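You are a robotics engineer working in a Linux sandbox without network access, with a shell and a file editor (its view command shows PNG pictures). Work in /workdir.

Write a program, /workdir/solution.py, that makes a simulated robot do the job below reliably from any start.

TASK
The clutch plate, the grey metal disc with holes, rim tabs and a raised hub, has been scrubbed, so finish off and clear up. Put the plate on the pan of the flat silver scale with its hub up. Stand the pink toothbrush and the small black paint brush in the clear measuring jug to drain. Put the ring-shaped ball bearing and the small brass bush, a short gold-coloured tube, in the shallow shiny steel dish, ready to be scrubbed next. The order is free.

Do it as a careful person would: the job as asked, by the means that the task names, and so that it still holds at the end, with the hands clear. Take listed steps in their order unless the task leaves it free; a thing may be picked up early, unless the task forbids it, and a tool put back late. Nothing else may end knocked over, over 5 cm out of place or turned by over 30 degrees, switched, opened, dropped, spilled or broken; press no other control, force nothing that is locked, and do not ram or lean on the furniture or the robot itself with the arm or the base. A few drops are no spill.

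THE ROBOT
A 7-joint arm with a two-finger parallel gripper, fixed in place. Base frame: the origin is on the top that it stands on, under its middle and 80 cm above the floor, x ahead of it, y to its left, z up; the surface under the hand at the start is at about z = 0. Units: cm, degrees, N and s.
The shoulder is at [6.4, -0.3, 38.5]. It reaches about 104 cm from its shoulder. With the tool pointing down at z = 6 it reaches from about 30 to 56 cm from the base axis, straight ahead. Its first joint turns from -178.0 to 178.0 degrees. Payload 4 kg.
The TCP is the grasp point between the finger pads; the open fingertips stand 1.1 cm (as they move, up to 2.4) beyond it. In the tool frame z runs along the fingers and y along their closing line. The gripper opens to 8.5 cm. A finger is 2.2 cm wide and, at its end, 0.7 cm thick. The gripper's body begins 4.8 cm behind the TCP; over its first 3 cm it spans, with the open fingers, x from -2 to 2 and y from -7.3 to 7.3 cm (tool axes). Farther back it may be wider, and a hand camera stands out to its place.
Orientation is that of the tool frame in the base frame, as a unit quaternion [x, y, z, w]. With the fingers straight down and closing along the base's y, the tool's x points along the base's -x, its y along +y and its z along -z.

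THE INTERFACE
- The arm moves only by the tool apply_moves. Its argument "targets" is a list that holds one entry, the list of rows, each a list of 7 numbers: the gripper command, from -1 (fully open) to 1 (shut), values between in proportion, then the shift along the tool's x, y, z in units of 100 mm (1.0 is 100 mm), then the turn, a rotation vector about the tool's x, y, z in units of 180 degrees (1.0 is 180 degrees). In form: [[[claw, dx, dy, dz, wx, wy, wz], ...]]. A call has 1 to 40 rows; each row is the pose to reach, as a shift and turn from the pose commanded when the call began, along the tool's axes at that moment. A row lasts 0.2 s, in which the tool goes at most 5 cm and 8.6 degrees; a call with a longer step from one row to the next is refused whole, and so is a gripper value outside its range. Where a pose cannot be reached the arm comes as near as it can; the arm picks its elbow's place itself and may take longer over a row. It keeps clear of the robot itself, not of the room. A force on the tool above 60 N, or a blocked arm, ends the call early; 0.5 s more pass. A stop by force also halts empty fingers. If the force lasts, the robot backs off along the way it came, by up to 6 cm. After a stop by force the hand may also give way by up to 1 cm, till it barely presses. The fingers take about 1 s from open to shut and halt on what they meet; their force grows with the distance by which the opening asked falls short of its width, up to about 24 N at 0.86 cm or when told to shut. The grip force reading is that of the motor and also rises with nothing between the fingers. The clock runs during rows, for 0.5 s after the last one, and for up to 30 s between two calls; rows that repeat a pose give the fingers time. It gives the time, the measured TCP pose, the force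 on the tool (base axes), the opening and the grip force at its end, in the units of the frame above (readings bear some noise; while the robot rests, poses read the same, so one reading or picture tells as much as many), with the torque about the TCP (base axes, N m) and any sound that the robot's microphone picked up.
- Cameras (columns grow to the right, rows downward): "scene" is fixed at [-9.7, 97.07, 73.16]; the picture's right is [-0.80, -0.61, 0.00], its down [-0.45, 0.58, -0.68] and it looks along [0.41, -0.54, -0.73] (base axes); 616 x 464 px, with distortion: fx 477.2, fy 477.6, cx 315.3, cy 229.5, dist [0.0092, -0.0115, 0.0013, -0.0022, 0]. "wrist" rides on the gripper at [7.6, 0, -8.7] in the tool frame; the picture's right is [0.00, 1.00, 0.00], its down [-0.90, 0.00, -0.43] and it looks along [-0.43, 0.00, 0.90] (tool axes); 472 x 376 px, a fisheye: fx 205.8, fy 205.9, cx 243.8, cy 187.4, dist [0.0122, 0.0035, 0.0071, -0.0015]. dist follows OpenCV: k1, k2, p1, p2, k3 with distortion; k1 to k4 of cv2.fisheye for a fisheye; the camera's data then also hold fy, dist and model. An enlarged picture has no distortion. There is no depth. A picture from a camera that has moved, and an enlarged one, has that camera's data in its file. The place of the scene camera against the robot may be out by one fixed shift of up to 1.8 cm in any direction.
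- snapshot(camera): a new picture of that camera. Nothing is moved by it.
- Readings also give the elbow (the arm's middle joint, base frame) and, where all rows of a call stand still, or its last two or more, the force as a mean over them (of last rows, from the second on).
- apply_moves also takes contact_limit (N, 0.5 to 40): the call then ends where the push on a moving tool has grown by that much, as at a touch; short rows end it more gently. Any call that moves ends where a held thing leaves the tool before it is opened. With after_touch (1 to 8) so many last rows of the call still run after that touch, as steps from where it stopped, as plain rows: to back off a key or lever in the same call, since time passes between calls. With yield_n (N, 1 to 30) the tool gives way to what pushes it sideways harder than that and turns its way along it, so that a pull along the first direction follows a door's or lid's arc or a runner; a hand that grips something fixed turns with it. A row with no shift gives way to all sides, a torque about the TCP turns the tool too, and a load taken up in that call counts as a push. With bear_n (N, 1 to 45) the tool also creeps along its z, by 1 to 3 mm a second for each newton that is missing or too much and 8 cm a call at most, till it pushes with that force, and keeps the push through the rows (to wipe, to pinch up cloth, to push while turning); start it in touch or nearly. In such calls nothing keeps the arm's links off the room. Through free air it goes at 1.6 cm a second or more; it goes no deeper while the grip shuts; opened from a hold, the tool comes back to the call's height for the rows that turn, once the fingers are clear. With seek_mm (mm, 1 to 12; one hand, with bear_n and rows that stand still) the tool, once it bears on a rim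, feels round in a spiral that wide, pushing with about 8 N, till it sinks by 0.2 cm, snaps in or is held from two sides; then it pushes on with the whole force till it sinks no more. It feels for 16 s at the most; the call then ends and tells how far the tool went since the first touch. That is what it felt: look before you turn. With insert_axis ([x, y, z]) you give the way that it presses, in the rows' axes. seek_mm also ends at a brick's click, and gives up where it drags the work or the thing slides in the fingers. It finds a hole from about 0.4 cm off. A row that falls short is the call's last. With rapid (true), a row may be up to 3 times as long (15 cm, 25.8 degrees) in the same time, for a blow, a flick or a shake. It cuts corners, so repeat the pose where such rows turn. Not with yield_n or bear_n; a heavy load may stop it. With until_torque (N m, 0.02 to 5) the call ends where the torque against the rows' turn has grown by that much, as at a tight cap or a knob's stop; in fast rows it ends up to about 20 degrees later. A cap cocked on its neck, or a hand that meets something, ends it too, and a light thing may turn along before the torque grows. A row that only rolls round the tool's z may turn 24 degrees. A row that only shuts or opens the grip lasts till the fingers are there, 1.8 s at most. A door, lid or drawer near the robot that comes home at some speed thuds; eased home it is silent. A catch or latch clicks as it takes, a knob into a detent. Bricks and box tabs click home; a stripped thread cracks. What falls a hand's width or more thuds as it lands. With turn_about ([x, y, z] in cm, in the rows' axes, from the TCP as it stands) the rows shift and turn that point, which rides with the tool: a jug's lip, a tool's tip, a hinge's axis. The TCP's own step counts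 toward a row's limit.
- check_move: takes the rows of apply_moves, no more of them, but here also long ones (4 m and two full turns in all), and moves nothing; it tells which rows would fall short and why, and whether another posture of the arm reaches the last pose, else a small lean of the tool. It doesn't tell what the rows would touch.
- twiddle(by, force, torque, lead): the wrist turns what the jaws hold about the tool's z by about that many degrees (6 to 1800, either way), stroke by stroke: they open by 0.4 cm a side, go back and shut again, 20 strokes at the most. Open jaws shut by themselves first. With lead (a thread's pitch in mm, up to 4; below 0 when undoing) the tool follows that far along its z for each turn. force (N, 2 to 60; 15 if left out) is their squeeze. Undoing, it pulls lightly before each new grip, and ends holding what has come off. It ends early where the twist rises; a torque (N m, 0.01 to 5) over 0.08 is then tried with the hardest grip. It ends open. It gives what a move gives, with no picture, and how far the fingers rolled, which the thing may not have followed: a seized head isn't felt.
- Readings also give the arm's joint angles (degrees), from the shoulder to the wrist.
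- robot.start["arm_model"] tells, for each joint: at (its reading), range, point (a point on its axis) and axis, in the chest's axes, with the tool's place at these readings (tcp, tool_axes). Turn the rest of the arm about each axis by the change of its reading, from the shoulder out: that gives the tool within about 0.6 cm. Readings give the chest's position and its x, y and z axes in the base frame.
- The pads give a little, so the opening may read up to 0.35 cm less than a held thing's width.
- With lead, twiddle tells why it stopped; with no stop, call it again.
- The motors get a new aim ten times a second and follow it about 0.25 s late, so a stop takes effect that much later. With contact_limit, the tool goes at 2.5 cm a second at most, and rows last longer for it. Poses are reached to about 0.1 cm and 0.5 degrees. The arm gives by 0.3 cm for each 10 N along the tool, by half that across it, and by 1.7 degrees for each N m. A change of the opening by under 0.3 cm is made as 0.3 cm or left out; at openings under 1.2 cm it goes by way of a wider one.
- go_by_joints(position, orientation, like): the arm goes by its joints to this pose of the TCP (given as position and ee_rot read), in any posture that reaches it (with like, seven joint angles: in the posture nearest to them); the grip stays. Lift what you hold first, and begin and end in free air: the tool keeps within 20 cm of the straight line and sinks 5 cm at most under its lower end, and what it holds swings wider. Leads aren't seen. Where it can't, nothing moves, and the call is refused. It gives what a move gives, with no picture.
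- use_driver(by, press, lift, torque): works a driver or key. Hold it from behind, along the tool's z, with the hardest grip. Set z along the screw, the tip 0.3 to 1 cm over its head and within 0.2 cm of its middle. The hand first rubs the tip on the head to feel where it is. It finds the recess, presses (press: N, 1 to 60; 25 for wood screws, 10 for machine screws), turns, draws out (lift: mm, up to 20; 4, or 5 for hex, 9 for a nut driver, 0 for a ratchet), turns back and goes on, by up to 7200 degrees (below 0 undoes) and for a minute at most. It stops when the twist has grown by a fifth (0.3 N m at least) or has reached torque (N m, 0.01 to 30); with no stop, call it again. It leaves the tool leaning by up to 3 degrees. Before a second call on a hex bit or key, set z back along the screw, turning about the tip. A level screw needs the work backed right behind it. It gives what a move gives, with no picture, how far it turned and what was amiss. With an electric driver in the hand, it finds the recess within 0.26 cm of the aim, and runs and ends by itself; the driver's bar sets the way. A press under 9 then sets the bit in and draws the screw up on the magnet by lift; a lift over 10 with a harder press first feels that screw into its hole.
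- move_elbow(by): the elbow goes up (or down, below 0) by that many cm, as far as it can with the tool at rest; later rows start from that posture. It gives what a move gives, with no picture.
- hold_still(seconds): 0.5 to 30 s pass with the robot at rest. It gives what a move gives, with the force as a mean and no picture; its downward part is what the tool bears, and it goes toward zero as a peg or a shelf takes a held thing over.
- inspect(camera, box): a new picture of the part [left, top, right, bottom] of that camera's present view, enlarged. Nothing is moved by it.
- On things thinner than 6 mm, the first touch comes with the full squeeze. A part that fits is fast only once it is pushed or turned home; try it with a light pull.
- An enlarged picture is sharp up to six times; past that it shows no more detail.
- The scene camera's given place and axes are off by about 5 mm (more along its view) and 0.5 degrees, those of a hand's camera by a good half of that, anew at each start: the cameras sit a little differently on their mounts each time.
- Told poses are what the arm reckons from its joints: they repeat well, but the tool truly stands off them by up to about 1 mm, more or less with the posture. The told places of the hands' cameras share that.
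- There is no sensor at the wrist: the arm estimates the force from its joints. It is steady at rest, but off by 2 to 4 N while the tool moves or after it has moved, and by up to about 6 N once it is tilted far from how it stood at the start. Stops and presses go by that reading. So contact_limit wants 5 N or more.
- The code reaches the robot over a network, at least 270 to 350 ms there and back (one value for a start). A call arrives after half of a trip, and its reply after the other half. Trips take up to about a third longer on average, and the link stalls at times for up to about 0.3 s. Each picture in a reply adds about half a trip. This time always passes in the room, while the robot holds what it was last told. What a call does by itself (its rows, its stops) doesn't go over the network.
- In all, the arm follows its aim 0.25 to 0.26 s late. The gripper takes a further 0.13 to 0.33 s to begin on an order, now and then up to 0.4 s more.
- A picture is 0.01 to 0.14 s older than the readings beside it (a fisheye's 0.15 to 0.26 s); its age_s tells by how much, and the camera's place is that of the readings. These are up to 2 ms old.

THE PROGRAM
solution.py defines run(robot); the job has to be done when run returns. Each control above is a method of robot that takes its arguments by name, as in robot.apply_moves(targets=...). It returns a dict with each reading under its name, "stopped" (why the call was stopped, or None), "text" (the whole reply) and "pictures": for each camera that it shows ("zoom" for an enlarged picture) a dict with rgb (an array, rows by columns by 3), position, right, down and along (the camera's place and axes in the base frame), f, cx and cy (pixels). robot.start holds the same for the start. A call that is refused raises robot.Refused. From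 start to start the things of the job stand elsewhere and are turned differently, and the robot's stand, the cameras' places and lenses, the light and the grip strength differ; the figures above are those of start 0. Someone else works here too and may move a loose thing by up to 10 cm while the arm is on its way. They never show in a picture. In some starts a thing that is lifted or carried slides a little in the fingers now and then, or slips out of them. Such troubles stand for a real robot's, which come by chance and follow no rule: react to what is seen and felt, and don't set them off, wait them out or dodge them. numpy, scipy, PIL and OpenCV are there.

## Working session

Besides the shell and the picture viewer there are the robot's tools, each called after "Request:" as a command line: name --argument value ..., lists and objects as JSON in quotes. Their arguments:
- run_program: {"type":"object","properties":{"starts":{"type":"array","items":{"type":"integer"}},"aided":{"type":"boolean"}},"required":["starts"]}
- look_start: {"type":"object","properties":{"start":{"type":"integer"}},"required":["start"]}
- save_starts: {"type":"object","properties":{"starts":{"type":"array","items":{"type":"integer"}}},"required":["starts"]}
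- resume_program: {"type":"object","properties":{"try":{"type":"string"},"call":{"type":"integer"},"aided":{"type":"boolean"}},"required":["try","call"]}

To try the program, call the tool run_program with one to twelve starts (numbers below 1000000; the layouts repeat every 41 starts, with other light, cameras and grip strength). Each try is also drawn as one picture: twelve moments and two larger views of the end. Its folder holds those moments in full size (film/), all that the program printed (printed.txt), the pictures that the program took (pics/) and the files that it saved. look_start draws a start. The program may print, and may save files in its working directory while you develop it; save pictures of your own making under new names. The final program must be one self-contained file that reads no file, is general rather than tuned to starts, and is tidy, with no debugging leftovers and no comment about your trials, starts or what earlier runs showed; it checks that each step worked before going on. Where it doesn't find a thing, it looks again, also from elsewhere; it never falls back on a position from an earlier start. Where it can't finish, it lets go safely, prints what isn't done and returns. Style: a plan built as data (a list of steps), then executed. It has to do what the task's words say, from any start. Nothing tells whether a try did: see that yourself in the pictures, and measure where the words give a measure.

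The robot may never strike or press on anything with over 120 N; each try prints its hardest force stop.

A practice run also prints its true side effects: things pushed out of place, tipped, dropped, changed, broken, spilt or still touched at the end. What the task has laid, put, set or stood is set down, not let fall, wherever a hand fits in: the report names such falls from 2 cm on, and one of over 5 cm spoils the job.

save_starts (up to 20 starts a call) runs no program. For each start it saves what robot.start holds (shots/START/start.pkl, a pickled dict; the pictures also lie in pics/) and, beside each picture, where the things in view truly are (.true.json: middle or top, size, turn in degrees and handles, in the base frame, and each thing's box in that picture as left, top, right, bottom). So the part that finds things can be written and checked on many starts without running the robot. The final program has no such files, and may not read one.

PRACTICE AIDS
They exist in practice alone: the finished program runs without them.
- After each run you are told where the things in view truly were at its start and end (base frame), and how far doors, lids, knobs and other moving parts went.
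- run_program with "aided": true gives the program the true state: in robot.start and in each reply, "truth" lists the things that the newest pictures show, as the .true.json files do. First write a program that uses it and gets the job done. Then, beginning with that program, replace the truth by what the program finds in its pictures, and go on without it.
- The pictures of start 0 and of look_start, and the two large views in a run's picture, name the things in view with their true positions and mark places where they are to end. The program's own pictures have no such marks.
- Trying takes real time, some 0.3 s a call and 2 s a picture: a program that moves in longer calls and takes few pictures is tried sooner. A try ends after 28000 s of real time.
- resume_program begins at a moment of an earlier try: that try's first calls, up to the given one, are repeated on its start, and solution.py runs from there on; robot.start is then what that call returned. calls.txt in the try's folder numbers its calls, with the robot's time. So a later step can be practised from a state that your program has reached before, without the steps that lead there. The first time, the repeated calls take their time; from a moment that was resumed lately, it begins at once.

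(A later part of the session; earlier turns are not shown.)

```bash
cd /workdir && sed -n 1,700p solution.py
```

```text
"""Clear up after scrubbing the clutch plate.

The hand camera surveys the bench. Things are found by matching their outlines in enlarged pictures,
and the clutter round them is mapped by stereo. Each step of PLAN is then carried out as: look
closely, choose a grasp and a release that the arm reaches with room to spare, pick, carry, set
down, and look whether the thing is where it belongs.

Units are cm and degrees, in the robot's base frame. The bench top is z = 0.
"""
import contextlib
import functools
import itertools
from collections import Counter, namedtuple

import cv2
import numpy as np
from scipy import ndimage
from scipy.spatial import cKDTree
from scipy.spatial.transform import Rotation

AHEAD, SIDE, UP = np.eye(3)


# ------------------------------------------------------------------------------------- geometry

def heading(yaw):
    """Level unit vector(s) at an angle from the base's x axis."""
    a = np.radians(yaw)
    return np.stack([np.cos(a), np.sin(a), np.zeros_like(a)], -1)


def bearing_of(vector):
    return np.degrees(np.arctan2(vector[..., 1], vector[..., 0]))


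def about(axis, angle):
    """Rotation matrix (or one for each angle) about a unit axis."""
    return Rotation.from_rotvec(np.multiply.outer(angle, axis), degrees=True).as_matrix()


def length(vector):
    return np.linalg.norm(vector, axis=-1)


def grid(*axes):
    """All combinations of the axes' values, one to a row."""
    return np.stack(np.meshgrid(*axes, indexing="ij"), -1).reshape(-1, len(axes)).astype(float)


class Pose(namedtuple("Pose", "at axes")):
    """A rigid frame: its origin, and its axes as the columns of a matrix."""

    def place(self, points):
        return self.at + np.asarray(points) @ self.axes.T

    def then(self, other):
        return Pose(self.place(other.at), self.axes @ other.axes)

    def inverse(self):
        return Pose(-self.axes.T @ self.at, self.axes.T)

    def shifted(self, by):
        return Pose(self.at + by, self.axes)

    def raised(self, by):
        return self.shifted(by * UP)

    @property
    def yaw(self):
        return float(bearing_of(self.axes[:, 0]))


def level(at, yaw=0.0):
    return Pose(np.array(at, float), about(UP, yaw))


# ------------------------------------------------------------------------------ the things' looks
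# A look is a table of probes in the thing's own frame (origin under its middle, x along it):
# point (3), direction of the edge there (3), and weights for edge, pink and gold.

def edge(corners, z, weight=1.0):
    """Probes along a level polyline."""
    corners = np.asarray(corners, float)
    run = np.r_[0, np.cumsum(length(np.diff(corners, axis=0)))]
    marks = np.linspace(0, run[-1], max(int(run[-1] / 0.45), 12) + 1)
    ends = np.column_stack([np.interp(marks, run, c) for c in corners.T] + [np.full(len(marks), z)])
    along = np.diff(ends, axis=0)
    weights = np.tile([weight / len(along), 0, 0], (len(along), 1))
    return np.hstack([ends[:-1] + along / 2, along / length(along)[:, None], weights])


def circle(radius, x=0.0, y=0.0, arc=(0, 360)):
    return radius * heading(np.linspace(*arc, 49))[:, :2] + [x, y]


def oblong(x0, x1, half, corner=0.0):
    turns = [(x1 - corner, half - corner), (x0 + corner, half - corner),
             (x0 + corner, corner - half), (x1 - corner, corner - half)]
    points = np.vstack([circle(corner, x, y, (90 * i, 90 * i + 90)) for i, (x, y) in enumerate(turns)])
    return np.vstack([points, points[:1]])


def mirrored(side):
    side = np.array(side, float)
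    return np.vstack([side[::-1] * [1, -1], side])


def tint(corners, z, pink=0.0, gold=0.0):
    """Probes along a level polyline that ask for a colour (or, with weights below 0, for its absence)."""
    probes = edge(corners, z)
    probes[:, 6:] = probes[:, 6:7] * [0, pink, gold]
    return probes


# Each brush has the end that it will stand on at -x. The jug has its handle at +x.
TOOTHBRUSH_SIDE = [(-9.5, 0), (-9.3, 0.5), (-8.7, 0.7), (-3, 0.66), (0, 0.57), (2.5, 0.33), (3.7, 0.33), (4.6, 0.65)]
PAINT_BRUSH_SIDE = [(8.8, 0), (8.7, 0.4), (8.3, 0.8), (7.3, 1.1), (6.5, 1.15), (5, 1.0), (3, 0.75), (2.2, 0.75),
                    (1.2, 1.05), (0, 1.55), (-1.35, 1.9)]
SPOUT_SIDE = [(-7.2, 0), (-7, 0.8), (-6, 2.3), (-5, 3.7), (-3.8, 4.52)]
BRUSH_MIDDLE = 0.65
JUG_RIM, JUG_FLOOR = 14.5, 0.4
DISH_RIM, DISH_FLOOR = 4.2, 1.4
PAN = np.array([1.8, 0.0, 1.8])

# symmetry: the turn after which the look repeats (0 for a round thing); sure: the score that proves it.
Look = namedtuple("Look", "probes symmetry sure")
LOOKS = {
    "plate": Look(np.vstack([edge(circle(0.82), 3.4, 0.25), edge(circle(1.36), 3.4, 0.15), edge(circle(5.75), 0.6, 0.15)]
                            + [edge(circle(r), 0.6, 0.15) for r in (2.8, 4.5, 5.2)]), 0, 0.45),
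    "scale": Look(np.vstack([edge(oblong(-11, 11, 8.45, 2), 1.8, 0.7), edge(oblong(-9.9, -7.5, 3), 1.8, 0.2),
                             edge(circle(0.88, -8.65, -5.5), 1.8, 0.1)]), 360, 0.45),
    "dish": Look(np.vstack([edge(circle(7.45), DISH_RIM, 0.55), edge(circle(6.3), DISH_FLOOR, 0.45),
                            edge(circle(4.7), DISH_FLOOR, -0.3)]), 0, 0.45),
    "jug": Look(np.vstack([edge(circle(5.9, arc=(-130, 130)), JUG_RIM, 0.4), edge(mirrored(SPOUT_SIDE), JUG_RIM, 0.2),
                           edge(circle(4.85), JUG_FLOOR, 0.3), edge(circle(3.9), JUG_FLOOR, -0.25)]
                          + [edge([(6.2, y), (9.8, y)], 12.5, 0.05) for y in (-1.05, 1.05)]), 360, 0.35),
    "bearing": Look(np.vstack([edge(circle(r), 1.5, 0.25) for r in (2.56, 2.22, 1.47, 1.12)]
                              + [edge(circle(3.6), 1.5, -0.4)]), 0, 0.55),
    "bush": Look(np.vstack([edge(circle(0.77), 2.2, 0.25), edge(circle(0.52), 2.2, 0.25),
                            tint(circle(0.65), 2.2, gold=0.5), tint(circle(2.2), 2.2, gold=-0.5)]), 0, 0.5),
    "lying bush": Look(np.vstack([edge(oblong(-1.1, 1.1, 0.8), 0.9, 0.5), tint(oblong(-0.8, 0.8, 0.35), 1.4, gold=0.5),
                                  tint(oblong(-2.2, 2.2, 1.9), 0.9, gold=-0.5)]), 180, 0.5),
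    "toothbrush": Look(np.vstack([edge(mirrored(TOOTHBRUSH_SIDE), 0.6, 0.5), tint([(-9, 0), (4.4, 0)], 0.6, pink=0.35),
                                  tint([(-9.3, 0), (-8.5, 0)], 0.6, pink=0.15), tint([(-9.9, 0), (-11, 0)], 0.6, pink=-0.2),
                                  tint(oblong(-10.5, 4.5, 1.6), 0.6, pink=-0.5)]), 360, 0.7),
    "paint brush": Look(np.vstack([edge(mirrored(PAINT_BRUSH_SIDE), 0.7, 0.45), edge(circle(0.32, 7.9), 1.1, 0.1)]
                                  + [edge([(x, -1.8), (x, 1.8)], 1.1, 0.1) for x in (-1.35, -4.35)]
                                  + [edge([(-1.4, y), (-8.6, 1.03 * y)], 0.7, 0.08) for y in (-2, 2)]
                                  + [edge([(-5, y), (-8.4, y)], 1.1, 0.03) for y in (-1.2, 0, 1.2)]), 360, 0.4),
}
FORMS = {"bush": ("bush", "lying bush")}
BRUSHES = ("toothbrush", "paint brush")


# ------------------------------------------------------------------- solids, as clouds of points

def block(x0, x1, y0, y1, z0, z1, spacing=0.7):
    """Points on the faces of a box."""
    low, high = np.array([x0, y0, z0]), np.array([x1, y1, z1])
    points = grid(*[np.linspace(a, b, int((b - a) / spacing) + 2) for a, b in zip(low, high)])
    return points[((points == low) | (points == high)).any(1)]


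def cone(r0, z0, r1, z1, spacing=0.5):
    """Points on the surface that a line sweeps round the z axis."""
    rings = np.linspace([r0, z0], [r1, z1], int(np.hypot(r1 - r0, z1 - z0) / spacing) + 2)
    return np.vstack([r * heading(np.linspace(0, 360, int(2 * np.pi * r / spacing) + 4)) + z * UP for r, z in rings])


SOLIDS = {
    "plate": [cone(6.15, 0, 1.7, 1, 0.8), cone(1.7, 1, 1.37, 3.4)],
    "scale": [block(-11, 11, -8.5, 8.5, 0, PAN[2])],
    "dish": [cone(6.3, DISH_FLOOR, 7.4, DISH_RIM)],
    "jug": [cone(4.8, JUG_FLOOR, 5.8, JUG_RIM), block(6, 10.2, -1.1, 1.1, 3, 13), block(-7.2, -6, -1.5, 1.5, 12, JUG_RIM)],
    "bearing": [np.vstack([cone(0, 0, 2.6, 0), cone(2.6, 0, 2.6, 1.5)])],
    "bush": [cone(0.8, 0, 0.8, 2.2)],
    "lying bush": [block(-1.1, 1.1, -0.8, 0.8, 0, 1.6)],
    "toothbrush": [block(-9.5, 4.7, -0.7, 0.7, 0, 1), block(4.7, 9.5, -0.8, 0.8, 0, 1.5)],
    "paint brush": [block(-8.8, -1.3, -2.05, 2.05, 0, 1.3), block(-1.3, 0.6, -1.5, 1.5, 0, 1.3),
                    block(0.6, 8.8, -1.1, 1.1, 0, 1.3)],
}
STAND = block(-10, 11.7, -21.3, 21.3, 0, 10.3, 1.2)  # the robot's own foot
FULL_GAP = 8.5
PAD_HALF_WIDTH = 1.12


def solid(form):
    return np.vstack(SOLIDS[form])


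def body_of(match):
    """The points of a thing, where it was seen."""
    return match.pose.place(solid(match.form))


def fingertip(gap):
    """How far the fingertips stand beyond the TCP: the fingers swing on links."""
    return np.sqrt(5.7 ** 2 - (gap / 2 - 0.51) ** 2) - 3.2


def gripper(gap):
    """The convex parts of the fingers and the palm, in the tool frame."""
    tip, inner = fingertip(gap), gap / 2
    finger = [block(-PAD_HALF_WIDTH, PAD_HALF_WIDTH, inner, inner + 0.75, tip - 1.5, tip),
              block(-PAD_HALF_WIDTH, PAD_HALF_WIDTH, inner, inner + 1.35, tip - 3.8, tip - 1.5),
              block(-1.9, 1.9, inner - 0.2, inner + 1.4, -4.6, tip - 3.8, 1.0),
              block(-1.4, 1.4, inner + 1.4, inner + 3.2, -4.6, tip - 4.5, 1.0)]
    reach = 6.1 + 0.15 * gap
    return finger + [part * [1, -1, 1] for part in finger] + [block(-1.95, 1.95, -reach, reach, -9.5, -4.6, 1.3)]


WRIST_AND_CAMERA = np.vstack([cone(4.3, -9.7, 4.3, -25, 2), cone(6.5, -25, 6.5, -37, 2.5),
                              block(-5.3, -3.3, -2, 2, -12.1, -8.3, 1.5), block(3.7, 9.9, -1.4, 1.4, -12.7, -8.4, 1.5),
                              block(3.7, 7.7, -4.7, 4.7, -17, -13.4, 1.8)])


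@functools.lru_cache
def hand(gap):
    return np.vstack(gripper(gap) + [WRIST_AND_CAMERA])

# --------------------------------------------------------------------------------------- vision

FINEST = 0.045  # cm to a pixel: the looks are not exact enough for finer detail
BATCH = 500  # poses scored at once


def packed(image):
    """An image of values from -1 to 1, as bytes."""
    return np.round(128 + 127 * np.clip(image.astype(np.float32), -1, 1)).astype(np.uint8)


def lookup(image, pixels):
    """Values of a packed image at an array (rows, columns, 2) of pixel places; 0 outside it."""
    values = cv2.remap(image, pixels.astype(np.float32), None, cv2.INTER_LINEAR, borderValue=(128,) * 4)
    return (values - np.float32(128)) / 127


def camera_of(picture):
    return Pose(np.array(picture["position"], float), np.column_stack([picture[k] for k in ("right", "down", "along")]))


class View:
    """An enlarged picture, redrawn as it falls on the bench top, so that level circles stay circles.

    Its cues are the edge direction (cosine and sine of twice the angle), pink and gold; its grain is the
    fine texture. Blockers are convex clouds of points that hide what is behind them. With a frame, all is
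    reckoned in that frame.
    """

    def __init__(self, picture, blockers, frame=level([0, 0, 0])):
        camera = frame.inverse().then(camera_of(picture))
        self.eye = camera.at
        rows, columns = picture["rgb"].shape[:2]
        lens = np.array([[picture["f"], 0, picture["cx"]], [0, picture["f"], picture["cy"]], [0, 0, 1]]) @ camera.axes.T
        to_ray = np.linalg.inv(lens).T
        rays = np.c_[np.vstack([grid([0, columns], [0, rows]), [columns / 2, rows / 2]]), np.ones(5)] @ to_ray
        depth = self.eye[2] / np.maximum(-rays[:, 2], 1e-3)
        pixel = min(depth[4], 3 * self.eye[2]) / picture["f"]
        self.step = float(max(pixel, FINEST))
        span = rays[:, :2] * depth[:, None]
        middle = span[4] * pixel * picture["f"] / depth[4]
        span = self.eye[:2] + np.clip(span, middle - 450 * self.step, middle + 450 * self.step)
        self.corner = span.min(0)
        size = tuple(np.ceil(np.ptp(span, axis=0) / self.step).astype(int) + 1)
        to_picture = lens @ np.column_stack([[self.step, 0, 0], [0, self.step, 0], np.r_[self.corner, 0] - self.eye])

        def flatten(image, border):
            flags = cv2.INTER_LINEAR | cv2.WARP_INVERSE_MAP
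            return cv2.warpPerspective(image.astype(np.float32), to_picture, size, flags=flags, borderMode=border)

        rays = np.c_[grid(range(rows), range(columns))[:, ::-1], np.ones(rows * columns)] @ to_ray
        free = (rays[:, 2] < -0.2 * length(rays)).reshape(rows, columns).astype(np.uint8)
        for points in blockers:
            spots = (frame.inverse().place(points) - self.eye) @ lens.T
            spots = spots[spots[:, 2] > 1]
            if len(spots):
                cv2.fillConvexPoly(free, cv2.convexHull((spots[:, :2] / spots[:, 2:]).astype(np.int32)), 0)
        seen = cv2.erode(flatten(free, cv2.BORDER_CONSTANT), np.ones((7, 7))) > 0.99
        rgb = cv2.GaussianBlur(picture["rgb"].astype(np.float32), (0, 0), 0.5 * (self.step / pixel - 1) + 0.1)
        light = cv2.GaussianBlur(np.log(flatten(rgb, cv2.BORDER_REPLICATE) + 12), (0, 0), 0.8)
        cues = np.dstack([*self.edges(light, seen), *self.colours(light, seen)]) if seen.any() else np.zeros(4)
        self.seen, self.cues = packed(seen), packed(cues * seen[..., None])
        self.grain = packed(self.texture(light.mean(2)) * seen)

    def texture(self, grey):
        grain = cv2.GaussianBlur(grey, (0, 0), 0.1 / self.step) - cv2.GaussianBlur(grey, (0, 0), 0.8 / self.step)
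        return 0.4 * grain / (np.sqrt(cv2.GaussianBlur(grain * grain, (0, 0), 1.0 / self.step)) + 0.004)

    @staticmethod
    def edges(light, seen):
        dx, dy = cv2.Sobel(light, -1, 1, 0), cv2.Sobel(light, -1, 0, 1)
        cosine, sine, power = (cv2.GaussianBlur(part.sum(2), (0, 0), 0.8)
                               for part in (dy * dy - dx * dx, -2 * dx * dy, dx * dx + dy * dy))
        power += 5 * np.median(power[seen]) + 1e-6
        return cosine / power, sine / power

    @staticmethod
    def colours(light, seen):
        red, yellow = light[..., 0] - light[..., 1], light[..., 1] - light[..., 2]
        red, yellow = red - np.median(red[seen]), yellow - np.median(yellow[seen])
        pink = (red - np.maximum(yellow, 0) - 0.15) / 0.2
        gold = np.minimum((yellow - 0.12) / 0.2, red / 0.1)
        return np.clip(pink, 0, 1), np.clip(gold, 0, 1)

    def pixels(self, points):
        spread = self.eye[2] / np.maximum(self.eye[2] - points[..., 2:], 1e-3)
        return (self.eye[:2] + (points[..., :2] - self.eye[:2]) * spread - self.corner) / self.step

    def match(self, probes, origins, axes):
        """For many poses of a look: the summed answer of its probes, and the share of them in view.

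        Both count for less where the look is seen edge-on, since any line would fit it then.
        """
        points = origins[:, None] + probes[:, :3] @ axes.transpose(0, 2, 1)
        pixels = self.pixels(points)
        dx, dy = np.moveaxis(self.pixels(points + 0.1 * probes[:, 3:6] @ axes.transpose(0, 2, 1)) - pixels, -1, 0)
< truncated lines 317-407 >
...of views show, taken from two places at the same height."""
    eye = first[0].eye
    baseline = (second[0].eye - eye) * [1, 1, 0]
    base = length(baseline)
    across, along = np.meshgrid(np.arange(-65, 65, step), np.arange(-60, 60, step))
    places = level(eye * [1, 1, 0], bearing_of(baseline)).place(np.dstack([across, along, 0 * along]))
    (left, in_left), (right, in_right) = (overlay(views, places, lambda view: view.grain) for views in (first, second))
    most = int(base * tallest / (eye[2] - tallest) / step) // 16 * 16 + 32
    matcher = cv2.StereoSGBM_create(minDisparity=-16, numDisparities=most, blockSize=9, P1=600, P2=6000, disp12MaxDiff=1,
                                    uniquenessRatio=12, speckleWindowSize=200, speckleRange=1, preFilterCap=31)
    shift = matcher.compute(packed(left), packed(right)).astype(np.float32) / 16
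    back = np.dstack(np.meshgrid(np.arange(left.shape[1]), np.arange(left.shape[0]))) - shift[..., None] * [1, 0]
    a, b = left[..., 0], lookup(packed(right), back)
    agree = cv2.blur(a * b, (15, 15)) / np.sqrt(cv2.blur(a * a, (15, 15)) * cv2.blur(b * b, (15, 15)) + 1e-8)
    both = in_left & (lookup(packed(in_right), back) > 0.5)
    good = (shift > -16) & (agree > 0.6) & (cv2.erode(both.astype(np.uint8), np.ones((9, 9))) > 0)
    share = shift[good] * step / (base + shift[good] * step)
    return places[good] + (eye - places[good]) * share[:, None]



# -------------------------------------------------------------------------------------- the arm

SHOULDER = np.array([6.0, 0.0, 38.5])
UPPER_ARM, FOREARM, WRIST_TO_TCP = 42.08, 31.44, 30.95
NEAREST_WRIST, FARTHEST_WRIST = 27.0, 71.8


class Setback(Exception):
    """A step did not go as planned."""


def pointing(yaw, tilt):
    """Tool axes with the camera's side facing yaw, and the fingers tipped toward it from straight down."""
    return about(UP, yaw) @ about(SIDE, -tilt) @ np.diag([1.0, -1.0, -1.0])


def to_polar(tool):
    """A tool pose as azimuth, radius and height about the shoulder, swing from straight down (2), and spin."""
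    out = tool.at - SHOULDER
    axes = about(UP, -bearing_of(out)) @ tool.axes
    swing = np.cross(-UP, axes[:, 2])
    swing *= np.degrees(np.arctan2(length(swing), -axes[2, 2])) / max(length(swing), 1e-9)
    spin = bearing_of(about(swing, -1) @ axes[:, 0])
    return np.array([bearing_of(out), length(out[:2]), tool.at[2], swing[0], swing[1], spin])


def from_polar(azimuth, radius, height, swing_x, swing_y, spin):
    return Pose(SHOULDER * [1, 1, 0] + radius * heading(azimuth) + height * UP,
                about(UP, azimuth) @ about([swing_x, swing_y, 0], 1) @ pointing(spin, 0))


def wrist_from_shoulder(tool):
    return tool.at - WRIST_TO_TCP * tool.axes[:, 2] - SHOULDER


def strain(tool):
    """How awkward a tool pose is for the arm with its elbow up; infinite where it is out of reach."""
    out = wrist_from_shoulder(tool)
    span = length(out)
    if not NEAREST_WRIST <= span <= FARTHEST_WRIST or length(out[:2]) < 22:
        return np.inf
    slope = np.arcsin(out[2] / span) - np.arccos((FOREARM ** 2 + span ** 2 - UPPER_ARM ** 2) / (2 * FOREARM * span))
    forearm = np.cos(slope) * heading(bearing_of(out)) + np.sin(slope) * UP
    spin = to_polar(tool)[5]
    if forearm @ tool.axes[:, 2] < -0.3 or abs(spin) > 150:
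        return np.inf
    return 0.4 * (spin / 90) ** 2 + 0.1 * max(0, span - 69) ** 2 + 0.04 * max(0, 32 - span) ** 2


def within_reach(tool):
    """The pose, moved level toward or away from the shoulder as far as the arm needs."""
    out = wrist_from_shoulder(tool)
    least, most = np.sqrt(np.maximum(np.array([NEAREST_WRIST, FARTHEST_WRIST]) ** 2 - out[2] ** 2, 22 ** 2))
    return tool.shifted((np.clip(length(out[:2]), least, most) - length(out[:2])) * heading(bearing_of(out)))


def line(first, last, stride):
    """Poses along the straight way from one to another, without the first."""
    turn = Rotation.from_matrix(first.axes.T @ last.axes).as_rotvec(degrees=True)
    count = int(max(length(last.at - first.at) / stride, length(turn) / 8)) + 1
    return [Pose(first.at + (last.at - first.at) * part, first.axes @ about(turn, part))
            for part in np.arange(1, count + 1) / count]


def arc(first, last, bend):
    """Poses along the way round the shoulder from one to another, without the first.

    With a bend of 1 the arm turns first and reaches later; with -1 it is the other way round.
    """
    start, change = to_polar(first), to_polar(last) - to_polar(first)
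    way = np.hypot(np.radians(change[0]) * (start[1] + max(change[1], 0)), length(change[1:3]))
    count = int(max(way / 3.4, (abs(change[0] + change[5]) + length(change[3:5])) / 7) * (1 + abs(bend) / 2)) + 1
    parts = np.arange(1, count)[:, None] / count
    parts = parts + bend * parts * (1 - parts) * [1, -1, 0, -1, -1, 0]
    return [within_reach(from_polar(*start + change * part)) for part in parts] + [last]


class Arm:
    """The robot's arm, gripper and hand camera."""

    def __init__(self, robot):
        self.robot = robot
        self.read(robot.start)
        self.claw = -1.0
        self.lens = robot.start["pictures"]["wrist"]
        self.mount = self.tool.inverse().then(camera_of(self.lens))

    def read(self, reply):
        self.tool = Pose(np.array(reply["position"], float), Rotation.from_quat(reply["ee_rot"]).as_matrix())
        self.gap = reply["finger_gap"]
        return reply.get("stopped")

    def rows(self, poses):
        """The poses as targets of apply_moves. Each turn is written the way round that continues the one before."""
        rows, last = [], np.zeros(3)
        for pose in poses:
            step = self.tool.inverse().then(pose)
            turn = Rotation.from_matrix(step.axes).as_rotvec() / np.pi
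            other_way = turn - 2 * turn / max(length(turn), 1e-9)
            last = min(turn, other_way, key=lambda same: length(same - last) + (length(same) > 1.99))
            rows.append([self.claw, *(step.at / 10).tolist(), *last.tolist()])
        return [rows]

    def reaches(self, poses):
        sample = poses[::-1][::len(poses) // 40 + 1][::-1]
        return "every row is in reach" in self.robot.check_move(targets=self.rows(sample))["text"]

    def follow(self, poses, stride=4.0, **options):
        """Go through the poses. Returns why the arm stopped early, or None."""
        steps = [step for a, b in zip([self.tool, *poses], poses) for step in line(a, b, stride)]
        for part in np.array_split(np.arange(len(steps)), len(steps) // 22 + 1):
            leg = line(self.tool, steps[part[0]], 4.5) + [steps[i] for i in part[1:]]
            stopped = self.read(self.robot.apply_moves(targets=self.rows(leg + leg[-1:] * 2), **options))
            if stopped:
                return stopped
        return None

    def go(self, poses, stride=4.0):
        """Go through the poses; it is a setback if the last is not reached."""
        stopped = self.follow(poses, stride)
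        if stopped or length(self.tool.at - poses[-1].at) > 1:
            raise Setback(stopped or "the arm fell short of its aim")

    def lower(self, pose):
        """Go down to a pose, gently at last, and stop at a touch. Returns how far above the pose it ended."""
        back = self.tool.at - pose.at
        stopped = self.follow([pose.shifted(2 * back / back[2])], 0.5, contact_limit=10) if back[2] > 3 else None
        if not stopped:
            self.follow([pose], 0.25, contact_limit=7)
        return self.tool.at[2] - pose.at[2]

    def square_up(self):
        """Rise well above the bench, and go by the joints into the plain posture: elbow up, wrist unwound."""
        self.follow([within_reach(self.tool.raised(max(0, 46 - self.tool.at[2])))])
        azimuth = float(np.clip(to_polar(self.tool)[0], -45, 45))
        pose = from_polar(azimuth, 42, 46, 0, 0, 0)
        with contextlib.suppress(self.robot.Refused):
            self.read(self.robot.go_by_joints(position=pose.at.tolist(), like=[azimuth, 14, 0, 80, 0, 86, 0],
                                              orientation=Rotation.from_matrix(pose.axes).as_quat().tolist()))

    def settle(self):
        self.read(self.robot.hold_still(seconds=1))

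    def set_gap(self, gap):
        self.claw = float(np.clip(1 - 2 * gap / FULL_GAP, -1, 1))
        self.read(self.robot.apply_moves(targets=[[[self.claw, 0, 0, 0, 0, 0, 0]] * 4]))

    def under_camera(self, azimuth, radius, height, tilt):
        """The tool pose that puts the camera at a place about the shoulder."""
        eye, axes = SHOULDER * [1, 1, 0] + radius * heading(azimuth) + height * UP, pointing(azimuth, tilt)
        return within_reach(Pose(eye - axes @ self.mount.at, axes))

    def box_round(self, points):
        """The part of the hand camera's fisheye picture in which points lie."""
        x, y, z = self.tool.then(self.mount).inverse().place(points).T
        angle = np.minimum(np.arctan2(np.hypot(x, y), z), 1.3)
        radius = angle * np.polyval([*self.lens["dist"][::-1], 1], angle ** 2) / np.maximum(np.hypot(x, y), 1e-9)
        spots = np.column_stack([x, y]) * radius[:, None] * self.lens["f"] + [self.lens["cx"], self.lens["cy"]]
        return np.clip([spots.min(0), spots.max(0)], 10, np.array(self.lens["rgb"].shape[1::-1]) - 10).ravel()

    def pictures(self, box, tile):
        """Enlarged pictures that cover a box of the hand camera's view, each at most tile pixels of it wide."""
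        low, size = np.array(box[:2]), np.subtract(box[2:], box[:2])
        if size.min() < 20:
            return []
        counts = np.ceil(size / tile)
        corners = low + grid(range(int(counts[0])), range(int(counts[1]))) * size / counts
        boxes = np.hstack([corners - 5, corners + size / counts + 5]).astype(int).tolist()
        return [self.robot.inspect(camera="wrist", box=box)["pictures"]["zoom"] for box in boxes]


# ------------------------------------------------------------------------------------- planning

# point: where the tool's middle line passes through the thing; lowest: the height of the pads' lowest corner;
# facing: the turn of the camera's side (None where any turn will do); tilts: the favourite first;
# skews: turns from the facing that the closing fingers put right; play: how much wider the fingers open for it.
Hold = namedtuple("Hold", "point width lowest facing tilts skews play", defaults=[2.4])
ANY_TURN = range(0, 360, 15)
FLAT_TILTS = (0, 10, 18, 26, 33, 40, -12, -24, -36)
SKEWS = (0, 15, -15, 30, -30)


def across_brush(height, *places):
    """Holds across a lying brush, either way round, at places given as (x, width)."""
    return [Hold((x, 0, height), width, 0.05, facing, FLAT_TILTS, SKEWS) for x, width in places for facing in (0, 180)]


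# The holds by which a thing can be put where it belongs.
HOLDS = {
    "plate": [Hold((0, 0, 2.4), 3.1, 0.9, None, FLAT_TILTS, ANY_TURN)],
    "bearing": [Hold((0, 0, 1.4), 5.2, 0.05, None, FLAT_TILTS, ANY_TURN)],
    "bush": [Hold((0, 0, 1.4), 1.6, 0.05, None, FLAT_TILTS, ANY_TURN)],
    "lying bush": [Hold((0, 0, 1.0), width, 0.05, facing, FLAT_TILTS, SKEWS[:count])
                   for width, facing, count in ((1.6, 0, 5), (1.6, 180, 5), (2.2, 90, 3), (2.2, 270, 3))],
    "toothbrush": [Hold((7.0, 0, 1.0), 1.5, 0.05, 180, (30, 20, 40), (0,))],
    "paint brush": [Hold((6.4, 0, 1.0), 2.3, 0.05, 180, (30, 20, 40), (0,))],
}
# Further holds, good only for moving a thing to a handier place.
SPARE_HOLDS = {
    "toothbrush": across_brush(0.8, (7, 1.4), (3, 1.4), (-1, 1.4), (-6, 1.4)),
    "paint brush": across_brush(1.0, (6.4, 2.3), (3, 1.9), (-2.8, 4)),
}
END_HOLDS = {
    "toothbrush": across_brush(0.8, (8.3, 1.4), (-8.3, 1.4)),
    "paint brush": across_brush(1.0, (7.5, 2.1), (-5, 4), (-7.3, 4)),
}
# The last resort, for a thing in a tight corner.
TIGHT_HOLDS = {form: [hold._replace(tilts=(*FLAT_TILTS, 48, -48), play=1.3)
                      for hold in SPARE_HOLDS.get(form, holds) + END_HOLDS.get(form, [])] for form, holds in HOLDS.items()}
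OPENING_TO_LEAVE = 1.3
LOOKING_HEIGHT, LIFT = 10.0, 4.5
ROOM_FOR_HAND, ROOM_FOR_LOAD, ROOM_ON_THE_WAY, AMPLE_ROOM = 0.7, 0.2, 1.4, 2.5

# at_pick and in_hand: the tool's pose in the thing's frame, before and after the fingers close.
Grasp = namedtuple("Grasp", "cost width opening at_pick in_hand")
# A pose for the thing, and how far above it the thing is brought before it is lowered.
Goal = namedtuple("Goal", "cost pose approach")


def tool_in_thing(hold, tilt, skew=0):
    """The tool's pose for a hold, in the thing's frame."""
    axes = pointing((hold.facing or 0) + skew, tilt)
    tip_height = hold.lowest + PAD_HALF_WIDTH * abs(axes[2, 0])
    return Pose(hold.point + axes[:, 2] * ((tip_height - hold.point[2]) / axes[2, 2] - fingertip(hold.width - 0.3)), axes)


def backed_off(tool, rise):
    """The tool, drawn back along its fingers until it is so much higher."""
    return tool.shifted(tool.axes[:, 2] * rise / tool.axes[2, 2])


class Room:
    """The free space round the obstacles that rise above a floor."""

    def __init__(self, points, floor=0.0):
        self.tree = cKDTree(points[points[:, 2] > floor + 0.1])

    def left(self, points, poses):
        """The least distance, up to AMPLE_ROOM, that a cloud of points keeps from the obstacles at the poses."""
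        placed = np.vstack([pose.place(points) for pose in poses])
        return min(self.tree.query(placed, distance_upper_bound=AMPLE_ROOM)[0].min(), AMPLE_ROOM)

    def cramp(self, points, poses, least=ROOM_FOR_HAND):
        """A cost that grows as the room shrinks."""
        room = self.left(points, poses)
        return (AMPLE_ROOM - room) ** 2 / np.sqrt(room) if room >= least else np.inf


def cheapest(options, extra_cost):
    """Of (cost, option) pairs, the cheapest once a slow extra cost is added, as (cost, option)."""
    best = np.inf, None
    for cost, option in sorted(options, key=lambda pair: pair[0]):
        if cost >= best[0]:
            break
        best = min(best, (cost + extra_cost(option), option), key=lambda pair: pair[0])
    return best


def grasps(match, holds, room):
    """For each hold and tilt, the best grasp that is free and in reach; the best of all first."""
    def cramp(grasp):
        tool = match.pose.then(grasp.at_pick)
        return room.cramp(hand(grasp.opening), [backed_off(tool, rise) for rise in (0, 1, 2, 3, 4, 5, 7, LOOKING_HEIGHT)])

    found = []
    for hold, tilt in ((hold, tilt) for hold in holds for tilt in hold.tilts):
        options = []
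        for skew in hold.skews:
            askew = 0 if hold.facing is None else np.radians(abs(skew))
            opening = (hold.width + hold.play + 2 * PAD_HALF_WIDTH * np.sin(askew)) / np.cos(askew)
            grasp = Grasp(0, hold.width, opening, tool_in_thing(hold, tilt, skew), tool_in_thing(hold, tilt))
            tool = match.pose.then(grasp.at_pick)
            cost = max(strain(tool), strain(backed_off(tool, LOOKING_HEIGHT)))
```

Request:
run_program --starts '[114,115,116,117,118,119,120]'

```text
start 114: the program ran to its end; ended at 625 s after 347 calls; force stops 0; side effects: none; picture: runs/033_start114/film.png
truly, at the start (base frame, cm): clutch plate middle [46.3, 52.0, 1.7], turned 102.0 degrees; parts scale pan top [44.8, 70.0, 1.8], turned -90.0 degrees; toothbrush middle [44.1, 31.9, 0.7], turned 125.0 degrees; measuring jug middle [29.0, 16.5, 7.3], turned -90.0 degrees; oil brush middle [62.3, 35.6, 0.7], turned 37.0 degrees; ball bearing middle [25.9, 48.5, 0.8], turned 38.0 degrees; bolt dish middle [18.5, 73.7, 2.1], turned -18.0 degrees; brass bush middle [25.5, 42.1, 1.1], turned -151.0 degrees
truly, at the end (base frame, cm): clutch plate middle [44.4, 70.3, 3.5], turned 101.0 degrees; parts scale pan top [44.8, 70.0, 1.8], turned -90.0 degrees; toothbrush middle [28.8, 17.0, 8.5], turned -168.0 degrees; measuring jug middle [29.0, 16.5, 7.3], turned -90.0 degrees; oil brush middle [26.4, 18.0, 8.7], turned 1.0 degrees; ball bearing middle [18.1, 75.6, 2.2], turned 53.0 degrees; bolt dish middle [18.5, 73.7, 2.1], turned -18.0 degrees; brass bush middle [17.6, 70.3, 2.5], turned -91.0 degrees
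truly, parts that move: parts scale tare button slides from 0 (shut) to 2 (open) mm: -0 at the start, -0 to -0 on the way, -0 at the end
Done: put the clutch plate on the scale's pan, hub up
Done: put the brass bush in the steel dish
Done: put the ball bearing in the steel dish
Done: stand the paint brush in the jug
Done: stand the toothbrush in the jug

start 115: the program ran to its end; ended at 679 s after 353 calls; force stops 0; side effects: none; picture: runs/033_start115/film.png
truly, at the start (base frame, cm): clutch plate middle [39.8, 41.9, 1.7], turned 79.0 degrees; parts scale pan top [44.8, 60.0, 1.8], turned -90.0 degrees; toothbrush middle [44.1, 21.9, 0.7], turned 125.0 degrees; measuring jug middle [27.2, 18.4, 7.3], turned -98.0 degrees; oil brush middle [61.3, 26.4, 0.7], turned -122.0 degrees; ball bearing middle [21.2, 41.4, 0.8], turned 74.0 degrees; bolt dish middle [18.0, 65.1, 2.1], turned -109.0 degrees; brass bush middle [26.9, 38.3, 1.1], turned 50.0 degrees; parts scale tare button middle [34.4, 54.5, 1.9], slid to -0.0 (shut 0.0, open 0.2)
truly, at the end (base frame, cm): clutch plate middle [44.5, 60.1, 3.5], turned 94.0 degrees; parts scale pan top [44.8, 60.0, 1.8], turned -90.0 degrees; toothbrush middle [27.1, 20.3, 8.5], turned 154.0 degrees; measuring jug middle [27.2, 18.4, 7.3], turned -99.0 degrees; oil brush middle [25.0, 19.8, 8.6], turned -2.0 degrees; ball bearing middle [17.9, 67.0, 2.2], turned 89.0 degrees; bolt dish middle [18.0, 65.1, 2.1], turned -109.0 degrees; brass bush middle [17.3, 61.6, 2.5], turned -10.0 degrees
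truly, parts that move: parts scale tare button slides from 0 (shut) to 2 (open) mm: -0 at the start, -0 to -0 on the way, -0 at the end
Setback: stopped in row 4: the held thing left the tool; the commanded pose is now the measured one.
Done: put the clutch plate on the scale's pan, hub up
Done: put the brass bush in the steel dish
Done: put the ball bearing in the steel dish
Done: stand the paint brush in the jug
Done: stand the toothbrush in the jug

start 116: the program ran to its end; ended at 582 s after 330 calls; force stops 0; side effects: none; picture: runs/033_start116/film.png
truly, at the start (base frame, cm): clutch plate middle [75.2, 10.2, 1.7], turned 62.0 degrees; parts scale pan top [88.2, 24.9, 1.8], turned -135.0 degrees; toothbrush middle [60.8, -1.5, 0.7], turned 80.0 degrees; measuring jug middle [39.3, -1.7, 7.3], turned -135.0 degrees; oil brush middle [81.4, -8.1, 0.7], turned -168.0 degrees; ball bearing middle [52.1, 7.6, 0.8], turned 123.0 degrees; bolt dish middle [60.4, 21.6, 2.1], turned 133.0 degrees; brass bush middle [41.9, 14.0, 1.1], turned 130.0 degrees
truly, at the end (base frame, cm): clutch plate middle [88.2, 25.1, 3.5], turned 62.0 degrees; parts scale pan top [88.2, 24.9, 1.8], turned -135.0 degrees; toothbrush middle [40.2, -0.2, 8.5], turned 120.0 degrees; measuring jug middle [39.3, -1.7, 7.3], turned -135.0 degrees; oil brush middle [38.0, 0.9, 8.7], turned -30.0 degrees; ball bearing middle [62.3, 21.8, 2.2], turned 138.0 degrees; bolt dish middle [60.4, 21.6, 2.1], turned 133.0 degrees; brass bush middle [56.9, 20.5, 2.5], turned 99.0 degrees
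truly, parts that move: parts scale tare button slides from 0 (shut) to 2 (open) mm: -0 at the start, -0 to -0 on the way, -0 at the end
Done: put the clutch plate on the scale's pan, hub up
Done: put the brass bush in the steel dish
Done: put the ball bearing in the steel dish
Done: stand the paint brush in the jug
Done: stand the toothbrush in the jug

start 117: the program ran to its end; ended at 666 s after 364 calls; force stops 0; side effects: none; picture: runs/033_start117/film.png
truly, at the start (base frame, cm): clutch plate middle [71.6, 13.2, 1.7], turned 49.0 degrees; parts scale pan top [88.2, 24.9, 1.8], turned -135.0 degrees; toothbrush middle [60.8, -1.5, 0.7], turned 80.0 degrees; measuring jug middle [45.4, 4.1, 7.3], turned -134.0 degrees; oil brush middle [89.0, 4.3, 0.7], turned -149.0 degrees; ball bearing middle [61.4, 22.6, 0.8], turned -102.0 degrees; bolt dish middle [69.1, 45.8, 2.1], turned 2.0 degrees; brass bush middle [38.3, 9.4, 1.1], turned -6.0 degrees
truly, at the end (base frame, cm): clutch plate middle [88.2, 24.8, 3.5], turned 50.0 degrees; parts scale pan top [88.2, 24.9, 1.8], turned -135.0 degrees; toothbrush middle [45.9, 6.7, 8.6], turned 112.0 degrees; measuring jug middle [44.6, 4.6, 7.3], turned -117.0 degrees; oil brush middle [43.7, 7.8, 8.6], turned -57.0 degrees; ball bearing middle [68.0, 45.0, 2.2], turned -87.0 degrees; bolt dish middle [69.1, 45.8, 2.1], turned 2.0 degrees; brass bush middle [72.2, 47.9, 2.5], turned 69.0 degrees
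truly, parts that move: parts scale tare button slides from 0 (shut) to 2 (open) mm: -0 at the start, -0 to -0 on the way, -0 at the end
Done: put the clutch plate on the scale's pan, hub up
Done: put the brass bush in the steel dish
Done: put the ball bearing in the steel dish
Done: stand the paint brush in the jug
Done: stand the toothbrush in the jug

start 118: the program ran to its end; ended at 606 s after 343 calls; force stops 0; side effects: none; picture: runs/033_start118/film.png
truly, at the start (base frame, cm): clutch plate middle [40.9, 45.3, 1.7], turned -134.0 degrees; parts scale pan top [44.8, 65.0, 1.8], turned -90.0 degrees; toothbrush middle [44.1, 26.9, 0.7], turned 125.0 degrees; measuring jug middle [29.0, 11.5, 7.3], turned -90.0 degrees; oil brush middle [59.1, 33.5, 0.7], turned -121.0 degrees; ball bearing middle [23.2, 37.1, 0.8], turned -99.0 degrees; bolt dish middle [16.9, 63.5, 2.1], turned -104.0 degrees; brass bush middle [32.0, 33.2, 1.1], turned 99.0 degrees
truly, at the end (base frame, cm): clutch plate middle [44.6, 65.0, 3.5], turned -124.0 degrees; parts scale pan top [44.8, 65.0, 1.8], turned -90.0 degrees; toothbrush middle [28.7, 13.8, 8.5], turned 160.0 degrees; measuring jug middle [29.0, 11.5, 7.3], turned -90.0 degrees; oil brush middle [26.9, 12.9, 8.5], turned 3.0 degrees; ball bearing middle [16.7, 61.6, 2.2], turned -68.0 degrees; bolt dish middle [16.9, 63.5, 2.1], turned -104.0 degrees; brass bush middle [17.3, 67.1, 2.5], turned 129.0 degrees
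truly, parts that move: parts scale tare button slides from 0 (shut) to 2 (open) mm: -0 at the start, -0 to -0 on the way, -0 at the end
Done: put the clutch plate on the scale's pan, hub up
Done: put the brass bush in the steel dish
Done: put the ball bearing in the steel dish
Done: stand the paint brush in the jug
Done: stand the toothbrush in the jug

start 119: the program ran to its end; ended at 674 s after 372 calls; force stops 0; side effects: none; picture: runs/033_start119/film.png
truly, at the start (base frame, cm): clutch plate middle [46.6, 49.7, 1.7], turned 1.0 degrees; parts scale pan top [44.8, 70.0, 1.8], turned -90.0 degrees; toothbrush middle [44.1, 31.9, 0.7], turned 125.0 degrees; measuring jug middle [24.2, 20.2, 7.3], turned 86.0 degrees; oil brush middle [62.4, 34.1, 0.7], turned -44.0 degrees; ball bearing middle [31.2, 33.9, 0.8], turned -2.0 degrees; bolt dish middle [19.4, 77.8, 2.1], turned 78.0 degrees; brass bush middle [23.8, 57.7, 1.1], turned -113.0 degrees; 14 mm T wrench middle [82.7, 12.1, 21.1], turned -90.0 degrees; exhaust stub middle [75.0, 24.9, 7.5], turned -90.0 degrees
truly, at the end (base frame, cm): clutch plate middle [45.1, 70.2, 3.5], turned 17.0 degrees; parts scale pan top [44.8, 70.0, 1.8], turned -90.0 degrees; toothbrush middle [23.9, 19.8, 8.6], turned 168.0 degrees; measuring jug middle [24.2, 20.2, 7.3], turned 86.0 degrees; oil brush middle [21.5, 18.7, 8.7], turned 2.0 degrees; ball bearing middle [19.7, 79.9, 2.2], turned -62.0 degrees; bolt dish middle [19.4, 77.8, 2.1], turned 78.0 degrees; brass bush middle [19.3, 74.4, 2.5], turned -105.0 degrees
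truly, parts that move: parts scale tare button slides from 0 (shut) to 2 (open) mm: -0 at the start, -0 to -0 on the way, -0 at the end
Setback: stopped in row 6: the held thing left the tool; the commanded pose is now the measured one.
Done: put the clutch plate on the scale's pan, hub up
Done: put the brass bush in the steel dish
Done: put the ball bearing in the steel dish
Done: stand the paint brush in the jug
Done: stand the toothbrush in the jug

start 120: the program ran to its end; ended at 662 s after 396 calls; force stops 0; side effects: none; picture: runs/033_start120/film.png
truly, at the start (base frame, cm): clutch plate middle [67.7, 5.8, 1.7], turned 61.0 degrees; parts scale pan top [81.2, 17.8, 1.8], turned -135.0 degrees; toothbrush middle [53.7, -8.6, 0.7], turned 80.0 degrees; measuring jug middle [32.2, -8.8, 7.3], turned -135.0 degrees; oil brush middle [76.4, -15.0, 0.7], turned 59.0 degrees; ball bearing middle [56.9, 17.6, 0.8], turned 24.0 degrees; bolt dish middle [61.0, 34.4, 2.1], turned -150.0 degrees; brass bush middle [45.7, 22.3, 1.1], turned -47.0 degrees
truly, at the end (base frame, cm): clutch plate middle [80.8, 17.9, 3.5], turned 77.0 degrees; parts scale pan top [81.2, 17.8, 1.8], turned -135.0 degrees; toothbrush middle [32.7, -7.3, 8.5], turned 142.0 degrees; measuring jug middle [32.2, -8.8, 7.3], turned -135.0 degrees; oil brush middle [30.6, -7.7, 8.7], turned 1.0 degrees; ball bearing middle [61.6, 34.5, 2.2], turned 39.0 degrees; bolt dish middle [61.0, 34.4, 2.1], turned -150.0 degrees; brass bush middle [57.7, 32.1, 2.5], turned -46.0 degrees
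truly, parts that move: parts scale tare button slides from 0 (shut) to 2 (open) mm: -0 at the start, -0 to -0 on the way, -0 at the end
Setback: stopped in row 6: the held thing left the tool; the commanded pose is now the measured one.
Setback: stopped in row 11: the held thing left the tool; the commanded pose is now the measured one.
Done: put the clutch plate on the scale's pan, hub up
Done: put the brass bush in the steel dish
Done: put the ball bearing in the steel dish
Done: stand the paint brush in the jug
Done: stand the toothbrush in the jug
```

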